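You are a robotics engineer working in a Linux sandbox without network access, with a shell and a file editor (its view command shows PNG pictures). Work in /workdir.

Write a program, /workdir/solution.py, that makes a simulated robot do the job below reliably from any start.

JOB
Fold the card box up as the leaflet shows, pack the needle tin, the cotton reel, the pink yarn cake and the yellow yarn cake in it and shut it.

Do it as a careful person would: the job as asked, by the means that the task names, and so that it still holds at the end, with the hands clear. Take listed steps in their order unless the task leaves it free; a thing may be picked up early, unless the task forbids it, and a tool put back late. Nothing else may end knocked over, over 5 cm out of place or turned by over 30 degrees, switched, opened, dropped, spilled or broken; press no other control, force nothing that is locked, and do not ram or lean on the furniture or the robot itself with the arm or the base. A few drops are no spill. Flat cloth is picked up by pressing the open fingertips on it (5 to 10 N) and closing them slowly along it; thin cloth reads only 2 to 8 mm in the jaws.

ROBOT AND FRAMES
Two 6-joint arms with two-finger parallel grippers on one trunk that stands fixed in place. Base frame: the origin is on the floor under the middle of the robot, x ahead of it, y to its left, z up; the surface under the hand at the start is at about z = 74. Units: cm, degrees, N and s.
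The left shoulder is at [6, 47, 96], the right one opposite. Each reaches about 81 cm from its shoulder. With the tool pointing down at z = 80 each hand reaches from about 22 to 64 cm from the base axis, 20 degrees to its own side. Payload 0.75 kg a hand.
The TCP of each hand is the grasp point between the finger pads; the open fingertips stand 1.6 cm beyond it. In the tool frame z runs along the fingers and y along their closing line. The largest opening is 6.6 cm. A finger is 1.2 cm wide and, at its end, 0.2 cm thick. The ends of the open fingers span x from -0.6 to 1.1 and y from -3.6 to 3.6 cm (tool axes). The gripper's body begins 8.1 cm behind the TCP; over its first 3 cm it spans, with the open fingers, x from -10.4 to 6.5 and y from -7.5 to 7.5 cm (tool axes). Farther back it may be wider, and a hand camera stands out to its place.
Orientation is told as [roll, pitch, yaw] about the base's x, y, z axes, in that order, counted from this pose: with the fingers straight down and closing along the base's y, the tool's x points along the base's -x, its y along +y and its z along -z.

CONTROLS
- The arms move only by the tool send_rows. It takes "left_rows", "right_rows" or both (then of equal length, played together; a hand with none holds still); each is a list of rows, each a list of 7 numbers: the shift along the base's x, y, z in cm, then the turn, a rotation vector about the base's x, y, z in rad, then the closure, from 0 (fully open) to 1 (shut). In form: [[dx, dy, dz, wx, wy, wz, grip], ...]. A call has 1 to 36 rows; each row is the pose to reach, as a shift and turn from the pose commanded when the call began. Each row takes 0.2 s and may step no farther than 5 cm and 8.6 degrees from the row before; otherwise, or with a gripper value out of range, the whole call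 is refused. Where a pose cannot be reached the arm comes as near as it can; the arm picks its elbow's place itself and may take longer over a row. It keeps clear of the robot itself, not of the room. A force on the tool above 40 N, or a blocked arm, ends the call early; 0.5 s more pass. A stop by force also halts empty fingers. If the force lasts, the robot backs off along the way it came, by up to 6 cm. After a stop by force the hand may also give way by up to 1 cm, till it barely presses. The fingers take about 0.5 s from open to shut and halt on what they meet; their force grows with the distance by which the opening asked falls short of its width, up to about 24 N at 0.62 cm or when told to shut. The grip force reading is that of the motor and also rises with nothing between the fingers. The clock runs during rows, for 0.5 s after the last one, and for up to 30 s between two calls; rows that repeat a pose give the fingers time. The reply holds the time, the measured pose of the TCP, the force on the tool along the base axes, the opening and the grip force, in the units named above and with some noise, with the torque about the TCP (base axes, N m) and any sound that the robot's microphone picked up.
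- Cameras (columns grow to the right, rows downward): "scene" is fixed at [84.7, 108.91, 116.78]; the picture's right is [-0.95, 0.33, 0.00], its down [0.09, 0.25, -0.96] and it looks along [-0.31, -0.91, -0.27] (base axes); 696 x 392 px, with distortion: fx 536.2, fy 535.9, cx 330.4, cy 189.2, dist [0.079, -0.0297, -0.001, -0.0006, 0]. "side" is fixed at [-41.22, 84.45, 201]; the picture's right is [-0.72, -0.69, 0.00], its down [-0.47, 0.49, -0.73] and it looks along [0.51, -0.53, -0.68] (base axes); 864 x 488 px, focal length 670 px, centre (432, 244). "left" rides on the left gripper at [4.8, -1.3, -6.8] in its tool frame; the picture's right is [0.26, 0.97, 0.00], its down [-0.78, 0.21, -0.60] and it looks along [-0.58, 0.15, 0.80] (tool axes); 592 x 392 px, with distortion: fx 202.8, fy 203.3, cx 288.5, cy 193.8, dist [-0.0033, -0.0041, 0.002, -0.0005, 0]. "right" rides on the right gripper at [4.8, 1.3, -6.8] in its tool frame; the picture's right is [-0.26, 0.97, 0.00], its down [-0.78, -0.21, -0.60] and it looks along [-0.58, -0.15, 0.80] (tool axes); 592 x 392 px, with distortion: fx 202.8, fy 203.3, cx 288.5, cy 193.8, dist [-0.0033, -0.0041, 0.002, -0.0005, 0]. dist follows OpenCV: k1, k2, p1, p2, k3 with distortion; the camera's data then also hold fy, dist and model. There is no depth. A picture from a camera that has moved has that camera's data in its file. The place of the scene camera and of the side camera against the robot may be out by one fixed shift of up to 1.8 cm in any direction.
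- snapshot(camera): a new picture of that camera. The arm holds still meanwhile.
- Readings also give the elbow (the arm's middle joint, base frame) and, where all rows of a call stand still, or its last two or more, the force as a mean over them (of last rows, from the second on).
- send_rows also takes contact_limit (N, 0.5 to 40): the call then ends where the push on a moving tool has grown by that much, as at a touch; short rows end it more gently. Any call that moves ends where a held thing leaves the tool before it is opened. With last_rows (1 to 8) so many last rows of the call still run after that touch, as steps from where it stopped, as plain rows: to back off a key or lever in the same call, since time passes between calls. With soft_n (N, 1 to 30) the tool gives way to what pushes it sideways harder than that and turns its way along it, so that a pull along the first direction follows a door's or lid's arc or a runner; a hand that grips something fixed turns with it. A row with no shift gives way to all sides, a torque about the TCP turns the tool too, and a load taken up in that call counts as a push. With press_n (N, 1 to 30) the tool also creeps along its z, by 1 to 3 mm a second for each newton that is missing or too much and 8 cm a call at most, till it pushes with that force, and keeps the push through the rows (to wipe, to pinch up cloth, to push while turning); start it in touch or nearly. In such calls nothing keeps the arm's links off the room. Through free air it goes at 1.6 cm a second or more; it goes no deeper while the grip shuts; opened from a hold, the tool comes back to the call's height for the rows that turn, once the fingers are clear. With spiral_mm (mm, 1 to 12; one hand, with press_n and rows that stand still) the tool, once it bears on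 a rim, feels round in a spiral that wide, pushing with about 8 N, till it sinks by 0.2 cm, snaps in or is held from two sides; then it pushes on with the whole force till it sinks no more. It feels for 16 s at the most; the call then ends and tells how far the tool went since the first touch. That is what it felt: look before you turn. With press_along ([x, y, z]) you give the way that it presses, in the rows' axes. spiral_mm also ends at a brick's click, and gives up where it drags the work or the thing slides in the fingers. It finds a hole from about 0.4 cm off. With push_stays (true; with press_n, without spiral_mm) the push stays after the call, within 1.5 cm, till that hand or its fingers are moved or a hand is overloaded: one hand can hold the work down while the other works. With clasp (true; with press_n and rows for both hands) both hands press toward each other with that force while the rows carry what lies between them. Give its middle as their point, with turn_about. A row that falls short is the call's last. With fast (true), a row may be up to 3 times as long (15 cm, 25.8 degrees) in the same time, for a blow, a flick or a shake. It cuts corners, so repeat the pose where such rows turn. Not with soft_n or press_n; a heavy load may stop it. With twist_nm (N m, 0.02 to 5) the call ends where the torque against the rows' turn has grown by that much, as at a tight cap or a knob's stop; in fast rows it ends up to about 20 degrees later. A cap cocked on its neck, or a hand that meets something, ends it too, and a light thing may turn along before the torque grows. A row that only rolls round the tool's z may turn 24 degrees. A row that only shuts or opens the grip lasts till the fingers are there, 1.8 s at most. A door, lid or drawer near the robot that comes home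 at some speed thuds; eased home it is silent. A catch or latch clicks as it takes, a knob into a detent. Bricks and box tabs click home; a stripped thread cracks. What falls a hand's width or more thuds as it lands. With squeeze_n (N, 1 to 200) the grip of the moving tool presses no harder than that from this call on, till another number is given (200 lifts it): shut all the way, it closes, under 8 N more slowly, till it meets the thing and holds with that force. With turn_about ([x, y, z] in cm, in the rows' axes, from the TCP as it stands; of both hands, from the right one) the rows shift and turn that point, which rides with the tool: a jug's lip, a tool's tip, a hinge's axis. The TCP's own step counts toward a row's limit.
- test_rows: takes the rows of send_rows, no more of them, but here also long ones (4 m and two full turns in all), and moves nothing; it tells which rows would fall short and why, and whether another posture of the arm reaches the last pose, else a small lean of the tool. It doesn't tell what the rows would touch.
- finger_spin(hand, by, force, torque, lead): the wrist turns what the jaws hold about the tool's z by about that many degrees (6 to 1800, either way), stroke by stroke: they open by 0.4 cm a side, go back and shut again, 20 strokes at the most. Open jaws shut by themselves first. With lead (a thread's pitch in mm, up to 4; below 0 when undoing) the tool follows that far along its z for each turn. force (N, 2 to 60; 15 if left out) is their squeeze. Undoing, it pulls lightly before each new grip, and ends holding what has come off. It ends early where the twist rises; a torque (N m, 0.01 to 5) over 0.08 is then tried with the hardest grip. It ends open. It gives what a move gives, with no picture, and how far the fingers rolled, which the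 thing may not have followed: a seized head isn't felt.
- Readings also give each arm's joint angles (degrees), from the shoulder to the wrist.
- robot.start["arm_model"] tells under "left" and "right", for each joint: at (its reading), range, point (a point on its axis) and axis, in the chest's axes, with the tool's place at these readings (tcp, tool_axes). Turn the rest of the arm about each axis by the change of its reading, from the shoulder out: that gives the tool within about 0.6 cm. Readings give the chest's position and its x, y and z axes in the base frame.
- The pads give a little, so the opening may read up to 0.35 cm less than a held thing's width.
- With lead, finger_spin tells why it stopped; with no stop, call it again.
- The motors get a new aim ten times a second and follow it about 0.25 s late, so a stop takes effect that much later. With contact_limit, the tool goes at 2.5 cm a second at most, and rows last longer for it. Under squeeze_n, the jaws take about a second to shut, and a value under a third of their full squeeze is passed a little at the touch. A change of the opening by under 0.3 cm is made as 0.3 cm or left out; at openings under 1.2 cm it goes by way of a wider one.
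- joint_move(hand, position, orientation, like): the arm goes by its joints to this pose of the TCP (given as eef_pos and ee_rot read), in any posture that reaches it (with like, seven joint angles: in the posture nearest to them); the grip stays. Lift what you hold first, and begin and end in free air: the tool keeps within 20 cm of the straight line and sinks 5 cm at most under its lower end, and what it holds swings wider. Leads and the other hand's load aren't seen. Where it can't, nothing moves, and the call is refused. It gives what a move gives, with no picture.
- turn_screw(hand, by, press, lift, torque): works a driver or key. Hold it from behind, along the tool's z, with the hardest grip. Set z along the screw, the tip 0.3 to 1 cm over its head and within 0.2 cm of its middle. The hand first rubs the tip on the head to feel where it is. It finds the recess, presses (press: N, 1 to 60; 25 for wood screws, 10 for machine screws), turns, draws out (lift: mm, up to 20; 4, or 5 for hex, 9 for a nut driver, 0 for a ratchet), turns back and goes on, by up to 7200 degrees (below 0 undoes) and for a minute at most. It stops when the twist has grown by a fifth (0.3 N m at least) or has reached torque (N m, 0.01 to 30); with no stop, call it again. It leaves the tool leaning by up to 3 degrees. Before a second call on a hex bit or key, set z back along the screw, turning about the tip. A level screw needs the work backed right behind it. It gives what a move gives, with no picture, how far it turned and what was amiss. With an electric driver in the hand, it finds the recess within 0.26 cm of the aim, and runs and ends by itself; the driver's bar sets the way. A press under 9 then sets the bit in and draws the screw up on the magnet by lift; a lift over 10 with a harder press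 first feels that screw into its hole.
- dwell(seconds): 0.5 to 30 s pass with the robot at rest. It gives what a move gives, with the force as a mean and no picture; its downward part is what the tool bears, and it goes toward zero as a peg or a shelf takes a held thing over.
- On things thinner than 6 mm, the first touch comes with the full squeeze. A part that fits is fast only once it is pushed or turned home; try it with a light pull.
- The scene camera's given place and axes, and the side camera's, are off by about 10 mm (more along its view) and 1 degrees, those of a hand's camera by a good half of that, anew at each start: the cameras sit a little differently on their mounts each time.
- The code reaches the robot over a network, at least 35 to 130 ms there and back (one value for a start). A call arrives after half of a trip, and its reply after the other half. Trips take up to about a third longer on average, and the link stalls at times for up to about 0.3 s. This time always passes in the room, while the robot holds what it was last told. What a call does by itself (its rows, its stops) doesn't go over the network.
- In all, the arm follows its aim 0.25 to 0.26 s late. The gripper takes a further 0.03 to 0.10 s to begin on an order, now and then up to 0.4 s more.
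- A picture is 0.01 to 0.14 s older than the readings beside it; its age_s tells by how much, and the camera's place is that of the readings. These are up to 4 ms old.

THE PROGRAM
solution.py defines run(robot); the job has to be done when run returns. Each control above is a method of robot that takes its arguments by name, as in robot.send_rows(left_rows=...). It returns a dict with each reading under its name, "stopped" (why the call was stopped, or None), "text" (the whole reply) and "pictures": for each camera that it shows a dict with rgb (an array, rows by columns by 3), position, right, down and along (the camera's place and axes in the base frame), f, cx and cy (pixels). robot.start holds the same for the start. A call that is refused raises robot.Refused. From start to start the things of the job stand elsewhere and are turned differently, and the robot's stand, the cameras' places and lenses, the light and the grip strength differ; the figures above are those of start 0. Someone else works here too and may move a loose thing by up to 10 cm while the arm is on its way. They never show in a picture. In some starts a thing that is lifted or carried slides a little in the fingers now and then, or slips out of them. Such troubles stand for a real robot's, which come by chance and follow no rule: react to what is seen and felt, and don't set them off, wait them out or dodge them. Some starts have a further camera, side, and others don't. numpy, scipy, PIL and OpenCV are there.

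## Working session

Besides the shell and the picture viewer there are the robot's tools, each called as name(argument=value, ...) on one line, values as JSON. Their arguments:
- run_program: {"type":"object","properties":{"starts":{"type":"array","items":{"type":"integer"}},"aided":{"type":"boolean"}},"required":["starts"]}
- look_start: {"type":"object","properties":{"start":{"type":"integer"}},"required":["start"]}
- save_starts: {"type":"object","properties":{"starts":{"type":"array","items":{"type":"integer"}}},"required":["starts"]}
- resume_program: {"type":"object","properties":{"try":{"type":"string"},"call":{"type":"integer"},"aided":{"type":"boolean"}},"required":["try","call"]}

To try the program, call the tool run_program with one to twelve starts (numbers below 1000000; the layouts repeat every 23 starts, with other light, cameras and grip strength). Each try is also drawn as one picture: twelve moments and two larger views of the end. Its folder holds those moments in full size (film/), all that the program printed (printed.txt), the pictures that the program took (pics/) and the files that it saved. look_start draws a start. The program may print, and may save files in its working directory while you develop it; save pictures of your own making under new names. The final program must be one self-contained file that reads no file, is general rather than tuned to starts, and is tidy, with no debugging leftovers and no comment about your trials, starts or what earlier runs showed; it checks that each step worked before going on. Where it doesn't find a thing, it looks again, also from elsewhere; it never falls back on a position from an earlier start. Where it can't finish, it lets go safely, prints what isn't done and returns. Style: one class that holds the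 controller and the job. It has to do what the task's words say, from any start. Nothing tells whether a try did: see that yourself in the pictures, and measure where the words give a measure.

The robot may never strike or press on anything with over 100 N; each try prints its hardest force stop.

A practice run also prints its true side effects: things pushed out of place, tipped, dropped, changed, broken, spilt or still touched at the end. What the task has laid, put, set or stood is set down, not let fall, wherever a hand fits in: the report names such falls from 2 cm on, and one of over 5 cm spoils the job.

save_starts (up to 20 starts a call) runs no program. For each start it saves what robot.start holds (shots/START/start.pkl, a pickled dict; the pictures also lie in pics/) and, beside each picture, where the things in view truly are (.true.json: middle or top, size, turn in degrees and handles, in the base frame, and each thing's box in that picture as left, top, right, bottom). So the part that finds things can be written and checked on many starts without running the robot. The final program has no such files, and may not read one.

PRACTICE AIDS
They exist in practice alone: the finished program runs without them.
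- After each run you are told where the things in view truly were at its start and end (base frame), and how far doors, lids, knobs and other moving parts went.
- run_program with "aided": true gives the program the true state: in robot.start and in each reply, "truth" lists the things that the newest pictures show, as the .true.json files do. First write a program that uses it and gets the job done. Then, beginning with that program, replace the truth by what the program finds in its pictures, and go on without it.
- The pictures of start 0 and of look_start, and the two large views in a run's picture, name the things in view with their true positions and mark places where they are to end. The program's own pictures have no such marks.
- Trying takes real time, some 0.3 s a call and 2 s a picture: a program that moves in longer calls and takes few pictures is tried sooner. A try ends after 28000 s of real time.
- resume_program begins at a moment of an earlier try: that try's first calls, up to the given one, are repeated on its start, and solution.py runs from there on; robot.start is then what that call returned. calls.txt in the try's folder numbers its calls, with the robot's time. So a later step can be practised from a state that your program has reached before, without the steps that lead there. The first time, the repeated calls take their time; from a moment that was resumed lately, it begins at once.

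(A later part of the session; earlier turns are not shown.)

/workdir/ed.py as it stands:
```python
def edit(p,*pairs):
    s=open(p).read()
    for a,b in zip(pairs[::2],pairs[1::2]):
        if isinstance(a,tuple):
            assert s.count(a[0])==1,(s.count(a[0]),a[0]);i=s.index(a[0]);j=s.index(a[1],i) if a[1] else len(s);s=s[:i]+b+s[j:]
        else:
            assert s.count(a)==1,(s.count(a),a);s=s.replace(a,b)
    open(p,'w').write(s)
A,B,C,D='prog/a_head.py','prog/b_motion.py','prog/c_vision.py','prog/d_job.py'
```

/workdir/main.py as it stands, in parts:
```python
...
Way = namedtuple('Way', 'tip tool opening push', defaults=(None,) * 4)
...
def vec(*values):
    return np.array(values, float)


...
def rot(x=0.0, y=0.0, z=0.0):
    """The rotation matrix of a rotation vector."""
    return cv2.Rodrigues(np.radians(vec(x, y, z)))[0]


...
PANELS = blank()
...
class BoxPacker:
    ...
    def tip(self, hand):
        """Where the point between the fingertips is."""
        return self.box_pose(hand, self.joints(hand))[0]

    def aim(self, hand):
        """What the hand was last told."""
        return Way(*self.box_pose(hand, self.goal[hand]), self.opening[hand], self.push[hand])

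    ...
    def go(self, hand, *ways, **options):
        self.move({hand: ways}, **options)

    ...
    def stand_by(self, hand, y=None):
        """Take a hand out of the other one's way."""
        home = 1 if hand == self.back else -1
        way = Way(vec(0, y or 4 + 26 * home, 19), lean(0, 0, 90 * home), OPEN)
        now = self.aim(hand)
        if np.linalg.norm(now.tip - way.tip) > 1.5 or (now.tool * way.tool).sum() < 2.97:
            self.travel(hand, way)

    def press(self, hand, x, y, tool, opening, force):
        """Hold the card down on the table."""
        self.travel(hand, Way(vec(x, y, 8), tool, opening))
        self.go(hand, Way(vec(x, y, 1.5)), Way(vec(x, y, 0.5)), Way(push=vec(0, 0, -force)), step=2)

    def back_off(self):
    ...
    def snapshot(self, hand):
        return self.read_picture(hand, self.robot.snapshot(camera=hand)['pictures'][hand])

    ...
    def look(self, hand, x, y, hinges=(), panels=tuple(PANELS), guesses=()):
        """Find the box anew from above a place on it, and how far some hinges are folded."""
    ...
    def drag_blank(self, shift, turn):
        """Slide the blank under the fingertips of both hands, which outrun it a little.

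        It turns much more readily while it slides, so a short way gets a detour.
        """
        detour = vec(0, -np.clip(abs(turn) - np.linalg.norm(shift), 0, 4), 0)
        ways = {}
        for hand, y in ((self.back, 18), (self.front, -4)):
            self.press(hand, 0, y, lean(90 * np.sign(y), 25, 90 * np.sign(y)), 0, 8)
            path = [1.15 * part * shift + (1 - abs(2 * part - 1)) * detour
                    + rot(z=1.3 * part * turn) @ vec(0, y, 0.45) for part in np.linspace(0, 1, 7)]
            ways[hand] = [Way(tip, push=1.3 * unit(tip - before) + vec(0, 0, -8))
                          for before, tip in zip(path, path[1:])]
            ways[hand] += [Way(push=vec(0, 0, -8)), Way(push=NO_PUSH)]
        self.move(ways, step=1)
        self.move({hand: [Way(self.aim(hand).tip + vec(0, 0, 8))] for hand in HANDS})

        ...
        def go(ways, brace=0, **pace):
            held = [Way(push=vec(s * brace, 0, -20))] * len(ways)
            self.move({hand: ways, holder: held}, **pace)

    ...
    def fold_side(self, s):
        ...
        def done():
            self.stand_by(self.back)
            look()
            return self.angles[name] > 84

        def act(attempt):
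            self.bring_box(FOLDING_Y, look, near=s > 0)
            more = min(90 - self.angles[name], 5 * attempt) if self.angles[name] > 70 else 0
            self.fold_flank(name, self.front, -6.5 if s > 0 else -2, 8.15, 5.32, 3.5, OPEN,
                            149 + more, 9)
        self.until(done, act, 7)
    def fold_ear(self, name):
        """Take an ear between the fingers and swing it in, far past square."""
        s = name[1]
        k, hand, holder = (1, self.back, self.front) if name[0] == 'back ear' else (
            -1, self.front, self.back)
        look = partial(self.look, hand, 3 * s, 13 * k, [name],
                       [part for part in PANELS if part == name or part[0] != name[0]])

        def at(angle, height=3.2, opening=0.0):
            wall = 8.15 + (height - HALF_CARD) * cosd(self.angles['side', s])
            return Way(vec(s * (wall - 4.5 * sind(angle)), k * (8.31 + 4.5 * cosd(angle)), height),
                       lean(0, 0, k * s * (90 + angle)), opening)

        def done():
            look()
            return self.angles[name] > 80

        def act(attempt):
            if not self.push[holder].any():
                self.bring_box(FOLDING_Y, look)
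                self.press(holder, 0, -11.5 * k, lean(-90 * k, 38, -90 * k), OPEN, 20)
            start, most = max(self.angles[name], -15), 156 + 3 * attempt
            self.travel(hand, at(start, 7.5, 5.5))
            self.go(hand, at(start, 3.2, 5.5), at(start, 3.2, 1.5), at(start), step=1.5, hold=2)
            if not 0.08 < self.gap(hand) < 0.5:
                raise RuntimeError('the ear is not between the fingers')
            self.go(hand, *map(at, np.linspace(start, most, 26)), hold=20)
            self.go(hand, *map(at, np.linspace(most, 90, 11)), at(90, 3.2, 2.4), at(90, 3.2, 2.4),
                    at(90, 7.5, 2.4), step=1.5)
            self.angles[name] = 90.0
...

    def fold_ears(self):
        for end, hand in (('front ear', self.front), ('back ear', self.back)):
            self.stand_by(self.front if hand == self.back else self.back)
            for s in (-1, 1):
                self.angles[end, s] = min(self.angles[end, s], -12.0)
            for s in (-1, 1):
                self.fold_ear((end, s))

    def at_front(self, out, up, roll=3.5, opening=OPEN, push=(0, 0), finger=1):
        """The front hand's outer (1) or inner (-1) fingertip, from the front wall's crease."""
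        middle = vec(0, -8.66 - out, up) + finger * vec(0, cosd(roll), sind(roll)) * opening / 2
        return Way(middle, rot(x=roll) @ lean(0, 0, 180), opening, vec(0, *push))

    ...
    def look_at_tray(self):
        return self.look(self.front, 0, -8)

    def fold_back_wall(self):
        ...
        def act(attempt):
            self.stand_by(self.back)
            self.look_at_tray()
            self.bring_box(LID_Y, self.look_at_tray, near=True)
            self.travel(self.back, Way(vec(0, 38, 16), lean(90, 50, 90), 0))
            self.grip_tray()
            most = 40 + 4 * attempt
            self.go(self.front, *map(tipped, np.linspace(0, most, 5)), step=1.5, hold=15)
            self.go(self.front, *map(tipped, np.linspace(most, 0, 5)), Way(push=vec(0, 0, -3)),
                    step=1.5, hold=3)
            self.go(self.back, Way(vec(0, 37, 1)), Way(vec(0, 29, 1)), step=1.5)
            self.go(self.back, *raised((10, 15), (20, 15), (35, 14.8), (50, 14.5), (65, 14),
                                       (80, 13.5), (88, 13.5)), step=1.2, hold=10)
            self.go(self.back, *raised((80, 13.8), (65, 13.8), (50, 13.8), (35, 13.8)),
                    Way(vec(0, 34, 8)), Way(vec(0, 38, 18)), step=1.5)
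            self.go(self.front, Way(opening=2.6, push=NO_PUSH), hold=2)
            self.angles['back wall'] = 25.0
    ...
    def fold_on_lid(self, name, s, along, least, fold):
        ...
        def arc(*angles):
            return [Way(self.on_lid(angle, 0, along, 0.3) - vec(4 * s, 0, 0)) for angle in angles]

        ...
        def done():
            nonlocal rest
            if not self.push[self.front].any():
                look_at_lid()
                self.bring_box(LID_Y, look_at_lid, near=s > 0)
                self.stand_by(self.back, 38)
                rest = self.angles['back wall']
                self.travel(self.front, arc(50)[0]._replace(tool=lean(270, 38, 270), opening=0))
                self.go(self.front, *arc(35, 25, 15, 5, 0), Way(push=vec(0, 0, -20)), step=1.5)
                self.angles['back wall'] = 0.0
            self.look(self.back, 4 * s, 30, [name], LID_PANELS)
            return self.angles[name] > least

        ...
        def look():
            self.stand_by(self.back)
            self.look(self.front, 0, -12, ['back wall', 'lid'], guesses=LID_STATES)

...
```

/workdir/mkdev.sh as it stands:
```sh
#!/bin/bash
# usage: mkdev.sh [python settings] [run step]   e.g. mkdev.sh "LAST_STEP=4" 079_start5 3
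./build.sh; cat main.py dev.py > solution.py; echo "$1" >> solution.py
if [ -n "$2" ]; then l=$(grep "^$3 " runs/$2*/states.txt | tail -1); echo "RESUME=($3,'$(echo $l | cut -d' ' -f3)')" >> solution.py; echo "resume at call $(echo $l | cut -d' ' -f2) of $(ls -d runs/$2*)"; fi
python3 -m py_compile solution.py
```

```bash
cd /workdir; sed -n '/STEP 8/,/DONE 8/p' runs/086_start19/log.txt | grep -E "act:12|LOOK" | cut -c1-220; sed -n '/STEP 8/,/DONE 8/p' runs/086_start13/log.txt | grep -E "act:12|LOOK" | cut -c1-220; ls runs/086_start19/view3[0-2]*; python3 vw.py rko 3 runs/086_start19/view315.pkl runs/086_start19/view304.pkl
```

```text
[298 577s] LOOK ok=True share 0.81 n=168 sig [0.04 0.04 0.23] box [40.04 -2.33 74.07] err [0.84 0.07] yaw 1.8 err 1.8 back wall 2±0.7/-0.0
[301 581s] LOOK ok=False share 0.61 n=85 sig [0.03 0.03 0.16] box [40.04 -2.33 74.07] err [0.84 0.07] yaw 1.8 err 1.8 
[301 581s] LOOK ok=False share 0.61 n=85 sig [0.03 0.03 0.16] box [40.   -4.   74.07] err [ 0.8 -1.6] yaw 1.8 err 1.8 
[303 582s] LOOK ok=False share 0.61 n=86 sig [0.03 0.03 0.16] box [40.04 -2.33 74.07] err [0.84 0.07] yaw 1.8 err 1.8 
[303 582s] LOOK ok=False share 0.61 n=88 sig [0.03 0.03 0.16] box [40.   -4.   74.07] err [ 0.8 -1.6] yaw 1.8 err 1.8 
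[305 585s] LOOK ok=True share 0.79 n=114 sig [0.02 0.03 0.14] box [40.02 -2.16 74.07] err [0.82 0.24] yaw 1.5 err 1.5 
[315 604s] LOOK ok=True share 0.66 n=83 sig [0.04 0.13 0.16] box [ 37.31 -13.35  74.07] err [ 0.61 -1.15] yaw -0.2 err 0.8 
[316 607s] travel:367<act:1201     
[318 612s] grip_tray:944<act:1202  R[ 0.9 -7.4  5.5] d[0.9 1.  3. ] F[ 4.  3. -1.] o3.21 wall top=93.8 inner wall=85.4 side-1=90.1  STOP stopped in row 3 (right hand): the force on the tool passed its limit at 40 N (the 
[318 612s] MISHAP until:771 | act:1202 | grip_tray:944 | go:350 | move:300 | play:342 a move was stopped
[327 626s] LOOK ok=True share 0.88 n=173 sig [0.04 0.05 0.23] box [ 38.31 -10.44  74.07] err [0.71 0.16] yaw -0.7 err 1.3 back wall 2±0.5/0.1
[329 628s] LOOK ok=True share 0.86 n=167 sig [0.04 0.04 0.24] box [ 38.33 -10.28  74.07] err [0.73 0.32] yaw -1.2 err 0.8 back wall 1±0.7/0.1
[332 632s] LOOK ok=True share 0.97 n=116 sig [0.03 0.05 0.13] box [ 38.11 -10.51  74.07] err [0.51 0.09] yaw -1.4 err 0.6 
[333 634s] travel:367<act:1201     
[335 640s] grip_tray:944<act:1202  R[-0.1 -8.4  2.5] d[-0.1 -0.1  0. ] F[1. 2. 3.] o0.84 inner wall=87.1   
[336 646s] act:1204<until:771  R[-0.1 -1.7 13.7] d[-0.1  0.2  0.1] F[ -9. -16.   1.] o0.86    
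[337 650s] act:1205<until:771  R[ 0.  -8.4  2.5] d[ 0. -0.  0.] F[ 7.  8. -3.] o0.84 wall top=90.8 inner wall=89.8   
[338 654s] act:1207<until:771  L[ 1.1 30.5  0.7] d[ 1.1  1.5 -0.3] F[-5.  7.  5.] o0.0 R[  1.  -10.2   2.5] d[ 1.  -1.9  0. ] F[ 7. -1. -0.] o0.86 flap=-60.4 wing-1=1.2   
[339 662s] act:1208<until:771  R[ 0.2 -8.9  2.6] d[ 0.2 -0.5  0.1] F[ 2.  0. -2.] o0.84 lid=10.4 flap=-35.8   
[340 663s] act:1208<until:771  R[ 0.2 -8.9  2.6] d[ 0.2 -0.5  0.1] F[ 2.  1. -3.] o0.84    
[341 669s] act:1210<until:771  R[ 0.1 -8.8  2.6] d[ 0.1 -0.4  0.1] F[ 2.  0. -2.] o0.84    
[342 671s] act:1212<until:771  R[ 0.2 -8.8  2.6] d[ 0.2 -0.4  0.1] F[ 2.  1. -2.] o2.54 wall top=89.3   
[346 679s] LOOK ok=True share 0.78 n=155 sig [0.04 0.06 0.24] box [ 38.39 -11.18  74.07] err [0.59 0.02] yaw -1.9 err 0.1 back wall 28±0.4/30.5
[227 462s] LOOK ok=True share 0.84 n=154 sig [0.04 0.04 0.22] box [38.28 -0.62 73.88] err [-0.62  0.08] yaw 1.6 err -0.4 back wall 2±0.6/0.0
[230 465s] LOOK ok=False share 0.56 n=84 sig [0.03 0.03 0.17] box [38.28 -0.62 73.88] err [-0.62  0.08] yaw 1.6 err -0.4 
[230 465s] LOOK ok=False share 0.51 n=83 sig [0.04 0.11 0.16] box [39.   -3.   73.88] err [ 0.1 -2.3] yaw 1.6 err -0.4 
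[232 467s] LOOK ok=False share 0.55 n=79 sig [0.03 0.03 0.17] box [38.28 -0.62 73.88] err [-0.62  0.08] yaw 1.6 err -0.4 
[232 467s] LOOK ok=False share 0.54 n=84 sig [0.04 0.12 0.16] box [39.   -3.   73.88] err [ 0.1 -2.3] yaw 1.6 err -0.4 
[234 470s] LOOK ok=False share 0.63 n=95 sig [0.03 0.03 0.16] box [38.28 -0.62 73.88] err [-0.62  0.08] yaw 1.6 err -0.4 
[234 470s] LOOK ok=False share 0.62 n=95 sig [0.03 0.03 0.16] box [40.   -1.   73.88] err [ 1.1 -0.3] yaw 1.6 err -0.4 
[236 473s] LOOK ok=True share 0.84 n=121 sig [0.04 0.03 0.13] box [38.3  -0.76 73.88] err [-0.6  -0.06] yaw 1.6 err -0.4 
[246 491s] LOOK ok=False share 0.58 n=74 sig [0.03 0.05 0.17] box [ 37.7  -12.    73.88] err [-0.4  0.1] yaw 0.0 err 0.0 
[246 491s] LOOK ok=False share 0.58 n=83 sig [0.04 0.12 0.16] box [ 37.   -14.    73.88] err [-1.1 -1.9] yaw -3.0 err -3.0 
[248 493s] LOOK ok=False share 0.59 n=77 sig [0.03 0.05 0.16] box [ 37.7  -12.    73.88] err [-0.4  0.1] yaw 0.0 err 0.0 
[248 493s] LOOK ok=False share 0.58 n=76 sig [0.03 0.04 0.16] box [ 37.   -13.    73.88] err [-1.1 -0.9] yaw -3.0 err -3.0 
[250 496s] LOOK ok=False share 0.54 n=68 sig [0.03 0.03 0.16] box [ 37.7  -12.    73.88] err [-0.4  0.1] yaw 0.0 err 0.0 
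[250 496s] LOOK ok=False share 0.55 n=69 sig [0.03 0.03 0.16] box [ 39.   -12.    73.88] err [0.9 0.1] yaw 0.0 err 0.0 
[252 499s] LOOK ok=True share 0.90 n=136 sig [0.04 0.02 0.13] box [ 37.49 -12.13  73.88] err [-0.61 -0.03] yaw 0.1 err 0.1 
[253 501s] travel:367<act:1201     
[255 506s] grip_tray:944<act:1202  R[ 0.1 -8.3  2.5] d[0.1 0.  0. ] F[1. 3. 5.] o0.86    
[256 511s] act:1204<until:771  R[ 0.1 -2.6 13. ] d[0.1 0.1 0.2] F[ -8. -12.   1.] o0.89    
[257 514s] act:1205<until:771  R[ 0.  -8.3  2.6] d[0.  0.  0.1] F[ 6.  7. -4.] o0.86 inner wall=93.5   
[258 518s] act:1207<until:771  L[ 1.8 32.2  0.5] d[ 1.8  3.2 -0.5] F[-10.  29.  19.] o0.0 R[  0.7 -10.1   2.5] d[ 0.7 -1.7  0. ] F[ 6. -4. -1.] o0.86 lid=-2.1 flap=-5.4   
[259 526s] act:1208<until:771  R[ 0.  -8.8  2.6] d[ 0.  -0.4  0.1] F[ 2. -1. -2.] o0.86 lid=10.5 flap=-17.2   
[260 527s] act:1208<until:771  R[ 0.1 -8.8  2.7] d[ 0.1 -0.4  0.2] F[ 2.  0. -2.] o0.86    
[261 533s] act:1210<until:771  R[ 0.  -8.7  2.7] d[ 0.  -0.4  0.2] F[ 1.  0. -2.] o0.86    
[262 534s] act:1212<until:771  R[ 0.1 -8.7  2.7] d[ 0.1 -0.4  0.2] F[ 2.  1. -3.] o2.57    
[266 542s] LOOK ok=True share 0.84 n=152 sig [0.04 0.04 0.26] box [ 37.56 -12.59  73.88] err [-0.54  0.21] yaw -1.0 err -1.0 back wall 28±0.4/28.9
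runs/086_start19/view301.pkl
runs/086_start19/view303.pkl
runs/086_start19/view305.pkl
runs/086_start19/view315.pkl
runs/086_start19/view327.pkl
runs/086_start19/view329.pklTraceback (most recent call last):
  File "/workdir/vw.py", line 27, in <module>
    p,v=loadview(f)
        ~~~~~~~~^^^
  File "/workdir/vw.py", line 5, in loadview
    d=pickle.load(open(f,'rb'));p=BoxPacker.__new__(BoxPacker);p.tints={};p.__dict__.update(d['state']);pic=dict(d['pic']);pic['rgb']=cv2.imdecode(pic['rgb'],1)
                  ~~~~^^^^^^^^
FileNotFoundError: [Errno 2] No such file or directory: 'runs/086_start19/view304.pkl'
```

```bash
cd /workdir; python3 vw.py rk 2 runs/086_start19/view301.pkl runs/086_start13/view230.pkl runs/086_start13/view246.pkl; sed -n '/STEP 8/,/DONE 8/p' runs/086_start{10,11,14,15,17,18,20,21}/log.txt | grep -E "act:120[457]" | cut -c1-180
```

```text
[275 543s] act:1204<until:771  R[ 0.2 -2.7 12.9] d[0.2 0.1 0.1] F[ -8. -14.   2.] o0.86    
[276 546s] act:1205<until:771  R[ 0.1 -8.3  2.6] d[0.1 0.  0.1] F[ 6.  7. -2.] o0.86 wall top=84.1   
[277 550s] act:1207<until:771  L[-0.  28.9  0.9] d[-0.  -0.1 -0.1] F[-7.  5.  5.] o0.0 R[ 0.1 -8.4  2.5] d[ 0.1 -0.1  0. ] F[ 7.  6. -1.] o0.86 lid=3.1 flap=1.3   
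[274 546s] act:1204<until:771  R[ 0.2 -2.8 13. ] d[ 0.2 -0.   0.1] F[ -8. -11.   2.] o0.84 wall top=88.1   
[275 550s] act:1205<until:771  R[-0.  -8.3  2.5] d[-0.  0.  0.] F[ 6.  6. -3.] o0.84 wall top=86.2 inner wall=94.3   
[276 554s] act:1207<until:771  L[-0.1 29.1  1. ] d[-0.1  0.1 -0. ] F[-5.  4.  6.] o0.0 R[ 0.  -8.5  2.5] d[ 0.  -0.2  0. ] F[ 5.  5. -3.] o0.84 lid=3.1 flap=1.3   
[252 530s] act:1204<until:771  R[-0.  -2.9 13. ] d[-0.  -0.1  0.1] F[ -9. -15.   1.] o0.85    
[253 533s] act:1205<until:771  R[ 0.  -8.2  2.7] d[0.  0.1 0.2] F[ 7.  7. -1.] o0.85    
[254 537s] act:1207<until:771  L[-0.2 29.1  0.8] d[-0.2  0.1 -0.2] F[-7.  4.  4.] o0.0 R[ 0.1 -8.4  2.6] d[ 0.1 -0.1  0.1] F[ 4.  4. -0.] o0.85 lid=2.9 flap=1.2   
[243 495s] act:1204<until:771  R[ 0.2 -2.7 12.9] d[0.2 0.  0.1] F[ -8. -12.   2.] o0.86    
[244 498s] act:1205<until:771  R[ 0.1 -8.3  2.5] d[ 0.1  0.  -0. ] F[ 7.  6. -3.] o0.83 wall top=87.8 inner wall=92.7   
[245 502s] act:1207<until:771  L[-0.  29.1  0.9] d[-0.   0.1 -0.1] F[-5.  4.  5.] o0.0 R[ 0.1 -8.4  2.5] d[ 0.1 -0.1 -0. ] F[ 5.  4. -2.] o0.83 lid=2.9 flap=1.3   
[272 541s] act:1204<until:771  R[ 0.1 -2.8 12.9] d[ 0.1 -0.   0. ] F[ -9. -12.   2.] o0.84    
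[273 544s] act:1205<until:771  R[-0.  -8.3  2.6] d[-0.   0.   0.1] F[6. 5. 0.] o0.84 wall top=87.4 inner wall=93.1   
[274 548s] act:1207<until:771  L[-0.2 29.1  0.8] d[-0.2  0.1 -0.2] F[-6.  4.  4.] o0.0 R[ 0.  -8.3  2.6] d[0.  0.  0.1] F[ 5.  4. -0.] o0.84 lid=2.7 flap=1.2   
[270 560s] act:1204<until:771  R[ 0.1 -2.7 13. ] d[0.1 0.1 0.1] F[-5. -8.  3.] o0.83    
[271 564s] act:1205<until:771  R[-0.1 -8.3  2.5] d[-0.1 -0.  -0. ] F[ 4.  4. -3.] o0.83 wall top=83.8 inner wall=96.7   
[272 568s] act:1207<until:771  L[ 0.  29.1  1. ] d[0.  0.1 0. ] F[-5.  4.  5.] o0.0 R[-0.  -8.5  2.5] d[-0.  -0.1  0. ] F[ 3.  3. -2.] o0.83 lid=2.9 flap=1.2   
[293 566s] act:1204<until:771  R[ 0.  -2.6 13. ] d[0.  0.1 0.2] F[ -8. -12.   1.] o0.88 front wall=90.4   
[294 569s] act:1205<until:771  R[-0.2 -8.4  2.5] d[-0.2 -0.  -0. ] F[ 6.  7. -4.] o0.86    
[295 573s] act:1207<until:771  L[ 2.  32.3  0.5] d[ 2.   3.3 -0.5] F[-10.  22.   7.] o0.0 R[  0.6 -10.3   2.4] d[ 0.6 -2.  -0.1] F[ 6. -6.  1.] o0.86 lid=-3.3 flap=-12.5   
[257 542s] act:1204<until:771  R[ 0.  -2.6 13.1] d[0.  0.1 0.2] F[ -9. -14.   1.] o0.86 front wall=90.4 wall top=85.2   
[258 545s] act:1205<until:771  R[-0.  -8.3  2.7] d[-0.   0.1  0.2] F[ 5.  7. -2.] o0.83 wall top=83.3 inner wall=97.1   
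[259 549s] act:1207<until:771  L[-0.1 28.9  0.9] d[-0.1 -0.1 -0.1] F[-6.  3.  4.] o0.0 R[ 0.1 -8.5  2.6] d[ 0.1 -0.1  0.1] F[ 5.  6. -3.] o0.83 lid=2.6 flap=1.0   
```

View /workdir/v/m.png

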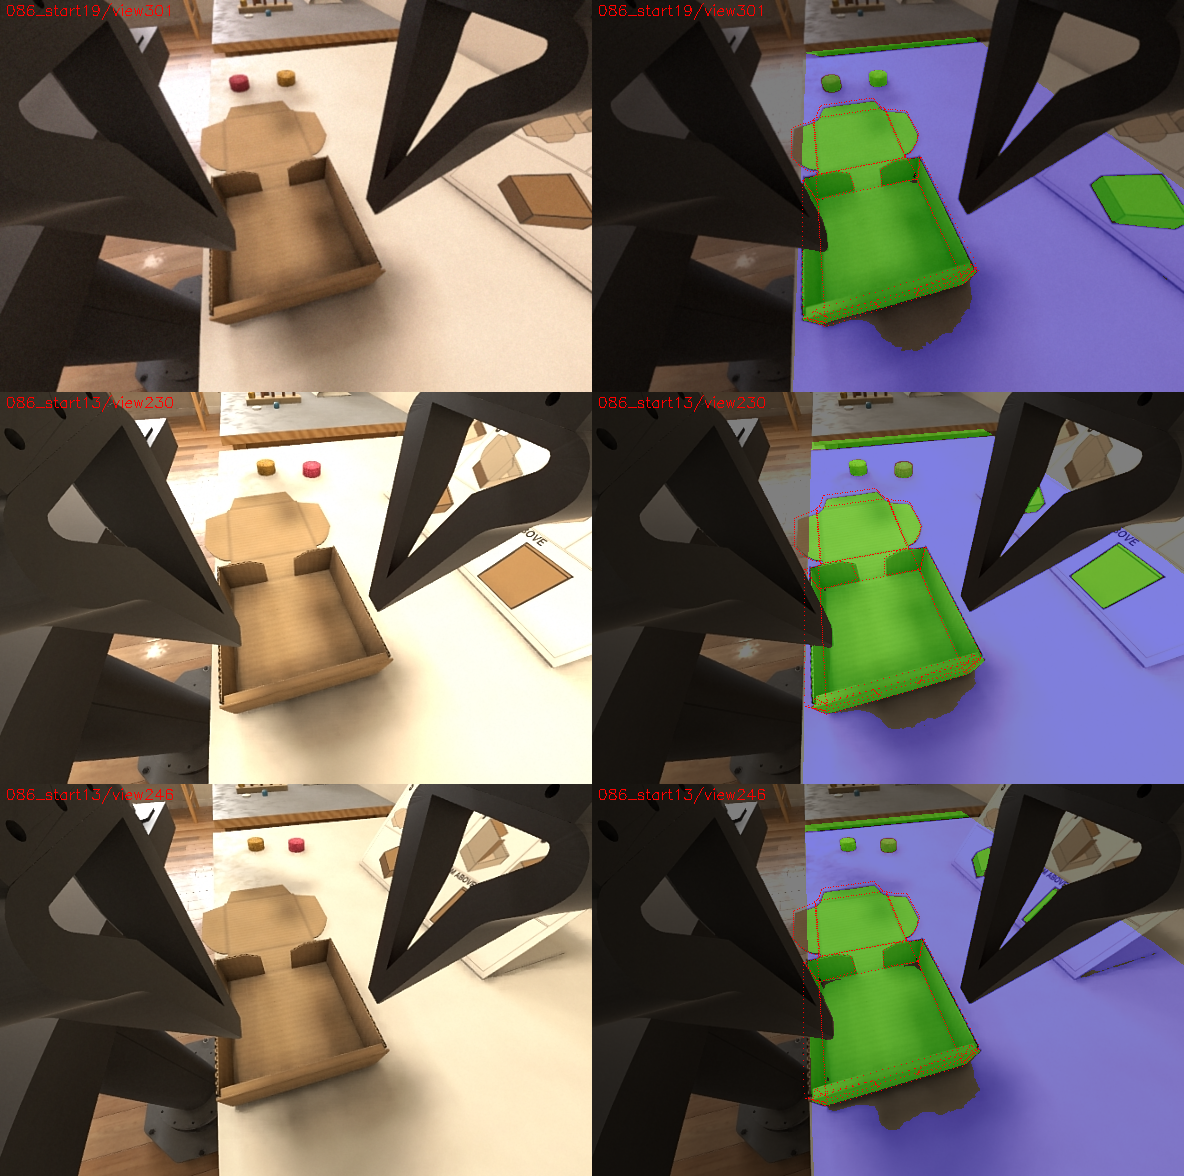

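```bash
cd /workdir; python3 - <<'E'
from ed import *
edit(B,
"""        self.go(hand, Way(vec(x, y, 1.5)), Way(vec(x, y, 0.5)), Way(push=vec(0, 0, -force)), step=2)
""","""        self.go(hand, Way(vec(x, y, 1.5)), Way(vec(x, y, 0.5)), step=2)
        self.bear_down(hand, force)

    def bear_down(self, hand, force):
        \"\"\"Feel how high the card lies under the fingertips, then press on it from there.\"\"\"
        self.go(hand, Way(push=vec(0, 0, -7)), hold=1)
        self.go(hand, Way(vec(*self.aim(hand).tip[:2], self.tip(hand)[2]), push=vec(0, 0, -force)))
""")
edit(D,
"""            path = [1.15 * part * shift + (1 - abs(2 * part - 1)) * detour
                    + rot(z=1.3 * part * turn) @ vec(0, y, 0.45) for part in np.linspace(0, 1, 7)]
""","""            path = [1.15 * part * shift + (1 - abs(2 * part - 1)) * detour
                    + rot(z=1.3 * part * turn) @ self.aim(hand).tip for part in np.linspace(0, 1, 7)]
""",
"return self.angles[name] > 84","return self.angles[name] > 80",
"                            149 + more, 9)","                            150 - s + more, 9)",
"""        look = partial(self.look, hand, 3 * s, 13 * k, [name],
                       [part for part in PANELS if part == name or part[0] != name[0]])
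""","""        look = partial(self.look, hand, 3 * s, 13 * k, [name],
                       [part for part in PANELS if part == name or part[0] != name[0]],
                       [{name: angle} for angle in range(-50, 111, 5)])
""",
"start, most = max(self.angles[name], -15), 156 + 3 * attempt","start, most = self.angles[name], 156 + 3 * attempt",
("    def fold_ears(self):","    def at_front"),'''    def fold_ears(self):
        """The ears start out splayed, the more so the farther their side was bent."""
        ends = {'front ear': self.back, 'back ear': self.front}
        for end in ends:
            for s in (-1, 1):
                self.angles[end, s] = -3.3 * max(self.angles['side', s] - 83, 0)
        for end, idle in ends.items():
            self.stand_by(idle)
            for s in (-1, 1):
                self.fold_ear((end, s))

''',
"        return self.look(self.front, 0, -8)\n","        return self.look(self.front, 0, -8, ['back wall'])\n",
"most = 40 + 4 * attempt","most = 47 + 3 * attempt",
"            self.go(self.back, Way(vec(0, 37, 1)), Way(vec(0, 29, 1)), step=1.5)\n",
"            self.snapshot(self.back)\n            self.go(self.back, Way(vec(0, 37, 0.9)), Way(vec(0, 29, 0.9)), step=1.5)\n",
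"""                self.go(self.front, *arc(35, 25, 15, 5, 0), Way(push=vec(0, 0, -20)), step=1.5)
""","""                self.go(self.front, *arc(35, 25, 15, 5, 0), step=1.5)
                self.bear_down(self.front, 20)
""")
E
./mkdev.sh "MAX_MISHAPS=5"
```

```text
(no output)
```

run_program(starts=[0,1,2,3,4,5,6,7,8,9,22,12], aided=true)

```text
start 0: the program ran to its end; ended at 984 s after 467 calls; force stops 0; side effects: none; picture: runs/087_start0/film.png
truly, at the start (base frame, cm): card box middle [43.7, -12.0, 74.1], turned 3.0 degrees; needle tin middle [60.7, -34.7, 74.9], turned 4.0 degrees; card box inside top [43.7, -11.8, 74.3], turned 3.0 degrees; cotton reel middle [46.2, -46.2, 75.1], turned 86.0 degrees; pink yarn cake middle [65.2, 21.0, 75.2], turned 3.0 degrees; yellow yarn cake middle [64.8, 30.6, 75.2], turned 90.0 degrees; card box front wall middle [44.4, -23.3, 74.1], turned to -0.0 degrees (shut 90.0, open 0.0); card box wall top middle [44.6, -26.3, 74.1], turned to -0.0 degrees (shut 90.0, open 0.0); card box left front ear middle [33.6, -23.9, 74.1], turned to -0.0 degrees (shut 90.0, open 0.0); card box inner wall middle [44.7, -29.2, 74.1], turned to -0.0 degrees (shut 90.0, open 0.0); card box left lid wing middle [32.6, 9.9, 74.1], turned to 0.0 degrees (shut 90.0, open 0.0); card box left side middle [32.9, -12.6, 74.1], turned to -0.0 degrees (shut 90.0, open 0.0); card box left back ear middle [32.3, -1.4, 74.1], turned to 0.0 degrees (shut 90.0, open 0.0); card box lid middle [42.4, 10.1, 74.1], turned to 0.0 degrees (shut 90.0, open 0.0); card box right front ear middle [55.2, -22.6, 74.1], turned to -0.0 degrees (shut 90.0, open 0.0); card box back wall middle [43.1, -0.7, 74.1], turned to -0.0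 degrees (shut 90.0, open 0.0)
truly, at the end (base frame, cm): card box middle [40.4, -0.6, 74.1], turned -1.0 degrees; needle tin middle [36.8, -3.9, 75.2], turned -2.0 degrees; card box inside top [40.4, -0.4, 74.3], turned -1.0 degrees; cotton reel middle [44.2, -4.0, 75.4], turned 83.0 degrees; pink yarn cake middle [35.6, 1.8, 75.5], turned 29.0 degrees; yellow yarn cake middle [42.9, 1.5, 75.5], turned 101.0 degrees; card box wall top middle [40.3, -9.0, 79.5], turned to 82.1 degrees (shut 90.0, open 0.0); card box front wall middle [40.3, -9.3, 76.8], turned to 89.5 degrees (shut 90.0, open 0.0); card box inner wall middle [40.3, -8.6, 76.9], turned to 97.1 degrees (shut 90.0, open 0.0); card box lid flap middle [40.3, -8.1, 77.2], turned to 87.1 degrees (shut 90.0, open 0.0); card box left front ear middle [35.0, -8.9, 76.8], turned to 89.6 degrees (shut 90.0, open 0.0); card box right front ear middle [45.5, -9.0, 76.8], turned to 89.6 degrees (shut 90.0, open 0.0); card box lid middle [40.4, 0.1, 79.4], turned to 92.7 degrees (shut 90.0, open 0.0); card box back wall middle [40.5, 8.2, 76.8], turned to 87.6 degrees (shut 90.0, open 0.0); card box left back ear middle [35.3, 7.8, 76.8], turned to 89.5 degrees (shut 90.0, open 0.0); card box left lid wing middle [32.8, -0.1, 77.3], turned to 93.1 degrees (shut 90.0, open 0.0)
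truly, parts that move: card box front wall turns from 90 (shut) to 0 (open) degrees: -0 at the start, -0.1 to 91.1 on the way, 89.5 at the end; card box wall top turns from 90 (shut) to 0 (open) degrees: -0 at the start, -0.1 to 97.1 on the way, 82.1 at the end; card box left front ear turns from 90 (shut) to 0 (open) degrees: -0 at the start, -21.4 to 156.8 on the way, 89.6 at the end; card box inner wall turns from 90 (shut) to 0 (open) degrees: -0 at the start, -0 to 109 on the way, 97.1 at the end; card box left lid wing turns from 90 (shut) to 0 (open) degrees: 0 at the start, 0 to 157.4 on the way, 93.1 at the end; card box left side turns from 90 (shut) to 0 (open) degrees: -0 at the start, -0 to 143.9 on the way, 89.5 at the end; card box left back ear turns from 90 (shut) to 0 (open) degrees: 0 at the start, -21.3 to 156.3 on the way, 89.5 at the end; card box lid turns from 90 (shut) to 0 (open) degrees: 0 at the start, -1.8 to 92.7 on the way, 92.7 at the end
The box is folded, packed and shut.
t=984 front wall=89.5 wall top=82.1 inner wall=97.1 back wall=87.6 lid=92.7 flap=87.1 side+1=89.1 front ear+1=89.6 back ear+1=89.6 wing+1=91.4 side-1=89.5 front ear-1=89.6 back ear-1=89.5 wing-1=93.1

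start 1: the program ran to its end; ended at 610 s after 335 calls; force stops 0; side effects: none; picture: runs/087_start1/film.png
truly, at the start (base frame, cm): card box middle [37.2, -12.1, 74.1], turned -26.0 degrees; needle tin middle [63.1, -44.8, 74.9], turned 88.0 degrees; card box inside top [37.2, -12.0, 74.3], turned -26.0 degrees; cotton reel middle [29.6, -52.9, 75.1], turned 71.0 degrees; pink yarn cake middle [29.4, 35.9, 75.2], turned -159.0 degrees; yellow yarn cake middle [49.1, 31.1, 75.2], turned 105.0 degrees; card box right front ear middle [41.9, -27.0, 74.1], turned to -0.0 degrees (shut 90.0, open 0.0); card box wall top middle [30.8, -25.0, 74.1], turned to -0.0 degrees (shut 90.0, open 0.0); card box inner wall middle [29.5, -27.6, 74.1], turned to -0.0 degrees (shut 90.0, open 0.0); card box front wall middle [32.2, -22.3, 74.1], turned to -0.0 degrees (shut 90.0, open 0.0); card box right side middle [46.9, -16.9, 74.1], turned to -0.0 degrees (shut 90.0, open 0.0); card box left back ear middle [32.4, 2.7, 74.1], turned to 0.0 degrees (shut 90.0, open 0.0); card box left front ear middle [22.5, -17.5, 74.1], turned to -0.0 degrees (shut 90.0, open 0.0); card box left lid wing middle [38.3, 12.3, 74.1], turned to 0.0 degrees (shut 90.0, open 0.0); card box right back ear middle [51.8, -6.8, 74.1], turned to 0.0 degrees (shut 90.0, open 0.0); card box left side middle [27.5, -7.3, 74.1], turned to -0.0 degrees (shut 90.0, open 0.0)
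truly, at the end (base frame, cm): card box middle [39.5, -2.9, 74.1], turned 2.0 degrees; needle tin middle [63.1, -44.8, 74.9], turned 88.0 degrees; card box inside top [39.5, -2.8, 74.3], turned 2.0 degrees; cotton reel middle [29.6, -52.9, 75.1], turned 71.0 degrees; pink yarn cake middle [30.6, 41.9, 75.2], turned -159.0 degrees; yellow yarn cake middle [48.6, 42.0, 75.2], turned 105.0 degrees; card box left back ear middle [33.7, 5.2, 77.1], turned to 90.7 degrees (shut 90.0, open 0.0); card box right back ear middle [44.8, 5.6, 77.1], turned to 89.8 degrees (shut 90.0, open 0.0); card box inner wall middle [39.8, -12.6, 80.1], turned to 71.7 degrees (shut 90.0, open 0.0); card box wall top middle [39.9, -15.0, 78.6], turned to 32.4 degrees (shut 90.0, open 0.0); card box back wall middle [39.2, 8.4, 74.2], turned to 0.0 degrees (shut 90.0, open 0.0); card box left side middle [31.1, -3.2, 76.8], turned to 82.9 degrees (shut 90.0, open 0.0); card box right side middle [48.0, -2.7, 76.8], turned to 83.9 degrees (shut 90.0, open 0.0); card box right front ear middle [45.3, -11.2, 77.1], turned to 88.7 degrees (shut 90.0, open 0.0); card box left front ear middle [34.2, -11.5, 77.1], turned to 88.6 degrees (shut 90.0, open 0.0); card box front wall middle [39.9, -13.3, 76.2], turned to 51.1 degrees (shut 90.0, open 0.0)
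truly, parts that move: card box right front ear turns from 90 (shut) to 0 (open) degrees: -0 at the start, -18.2 to 156.6 on the way, 88.7 at the end; card box wall top turns from 90 (shut) to 0 (open) degrees: -0 at the start, -0 to 64.7 on the way, 32.4 at the end; card box inner wall turns from 90 (shut) to 0 (open) degrees: -0 at the start, -0 to 121.3 on the way, 71.7 at the end; card box front wall turns from 90 (shut) to 0 (open) degrees: -0 at the start, -0.1 to 90.9 on the way, 51.1 at the end; card box right side turns from 90 (shut) to 0 (open) degrees: -0 at the start, -0 to 142.8 on the way, 83.9 at the end; card box left back ear turns from 90 (shut) to 0 (open) degrees: 0 at the start, -15.8 to 157.6 on the way, 90.7 at the end; card box left front ear turns from 90 (shut) to 0 (open) degrees: -0 at the start, -15.9 to 157.5 on the way, 88.6 at the end; card box left lid wing turns from 90 (shut) to 0 (open) degrees: 0 at the start, 0 to 0.5 on the way, 0.3 at the end
[331] MISHAP run:1493 | f:1590 | lock_front_wall:1179 | until:780 it did not work in several tries
Not done, as it did not work in several tries: lock the front wall, fold the back wall, fold the far wing, fold the near wing, fold the flap, pack the needle tin, pack the cotton reel, pack the pink yarn cake, pack the yellow yarn cake, shut the lid
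t=610 front wall=51.1 wall top=32.4 inner wall=71.7 side+1=83.9 front ear+1=88.7 back ear+1=89.8 side-1=82.9 front ear-1=88.6 back ear-1=90.7

start 2: the program ran to its end; ended at 549 s after 287 calls; force stops 0; side effects: none; picture: runs/087_start2/film.png
truly, at the start (base frame, cm): card box middle [33.6, -9.8, 74.1], turned -33.0 degrees; needle tin middle [41.6, -38.2, 74.9], turned 164.0 degrees; card box inside top [33.7, -9.7, 74.3], turned -33.0 degrees; cotton reel middle [43.4, -31.2, 75.1], turned 33.0 degrees; pink yarn cake middle [24.9, 36.3, 75.2], turned 159.0 degrees; yellow yarn cake middle [58.9, 34.7, 75.2], turned -163.0 degrees; card box left back ear middle [30.6, 5.5, 74.1], turned to 0.0 degrees (shut 90.0, open 0.0); card box front wall middle [27.5, -19.4, 74.1], turned to -0.0 degrees (shut 90.0, open 0.0); card box left lid wing middle [37.5, 14.4, 74.1], turned to 0.0 degrees (shut 90.0, open 0.0); card box wall top middle [25.9, -21.9, 74.1], turned to -0.0 degrees (shut 90.0, open 0.0); card box right side middle [42.7, -15.7, 74.1], turned to -0.0 degrees (shut 90.0, open 0.0); card box back wall middle [39.7, -0.3, 74.1], turned to -0.0 degrees (shut 90.0, open 0.0); card box left side middle [24.5, -4.0, 74.1], turned to -0.0 degrees (shut 90.0, open 0.0); card box lid middle [45.6, 8.8, 74.1], turned to 0.0 degrees (shut 90.0, open 0.0); card box right front ear middle [36.6, -25.1, 74.1], turned to -0.0 degrees (shut 90.0, open 0.0); card box left front ear middle [18.5, -13.5, 74.1], turned to -0.0 degrees (shut 90.0, open 0.0)
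truly, at the end (base frame, cm): card box middle [32.9, 21.3, 74.2], turned 96.0 degrees; needle tin middle [41.6, -38.2, 74.9], turned 164.0 degrees; card box inside top [32.8, 21.2, 74.3], turned 96.0 degrees; cotton reel middle [53.3, -35.1, 75.1], turned 33.0 degrees; pink yarn cake middle [25.0, 52.4, 75.2], turned 12.0 degrees; yellow yarn cake middle [58.9, 34.7, 75.2], turned -163.0 degrees; card box left side middle [33.8, 13.2, 76.9], turned to 89.9 degrees (shut 90.0, open 0.0); card box left front ear middle [41.9, 17.0, 76.8], turned to 88.3 degrees (shut 90.0, open 0.0); card box left back ear middle [25.3, 9.3, 76.9], turned to -78.7 degrees (shut 90.0, open 0.0); card box front wall middle [44.2, 22.5, 74.2], turned to 0.1 degrees (shut 90.0, open 0.0); card box right front ear middle [40.7, 27.7, 77.1], turned to 88.4 degrees (shut 90.0, open 0.0); card box wall top middle [47.1, 22.9, 74.2], turned to -0.3 degrees (shut 90.0, open 0.0); card box inner wall middle [50.1, 23.2, 74.2], turned to 0.2 degrees (shut 90.0, open 0.0); card box right side middle [32.0, 29.7, 76.8], turned to 83.7 degrees (shut 90.0, open 0.0); card box back wall middle [21.7, 20.0, 74.2], turned to -0.3 degrees (shut 90.0, open 0.0); card box right back ear middle [20.8, 28.6, 76.8], turned to -4.8 degrees (shut 90.0, open 0.0)
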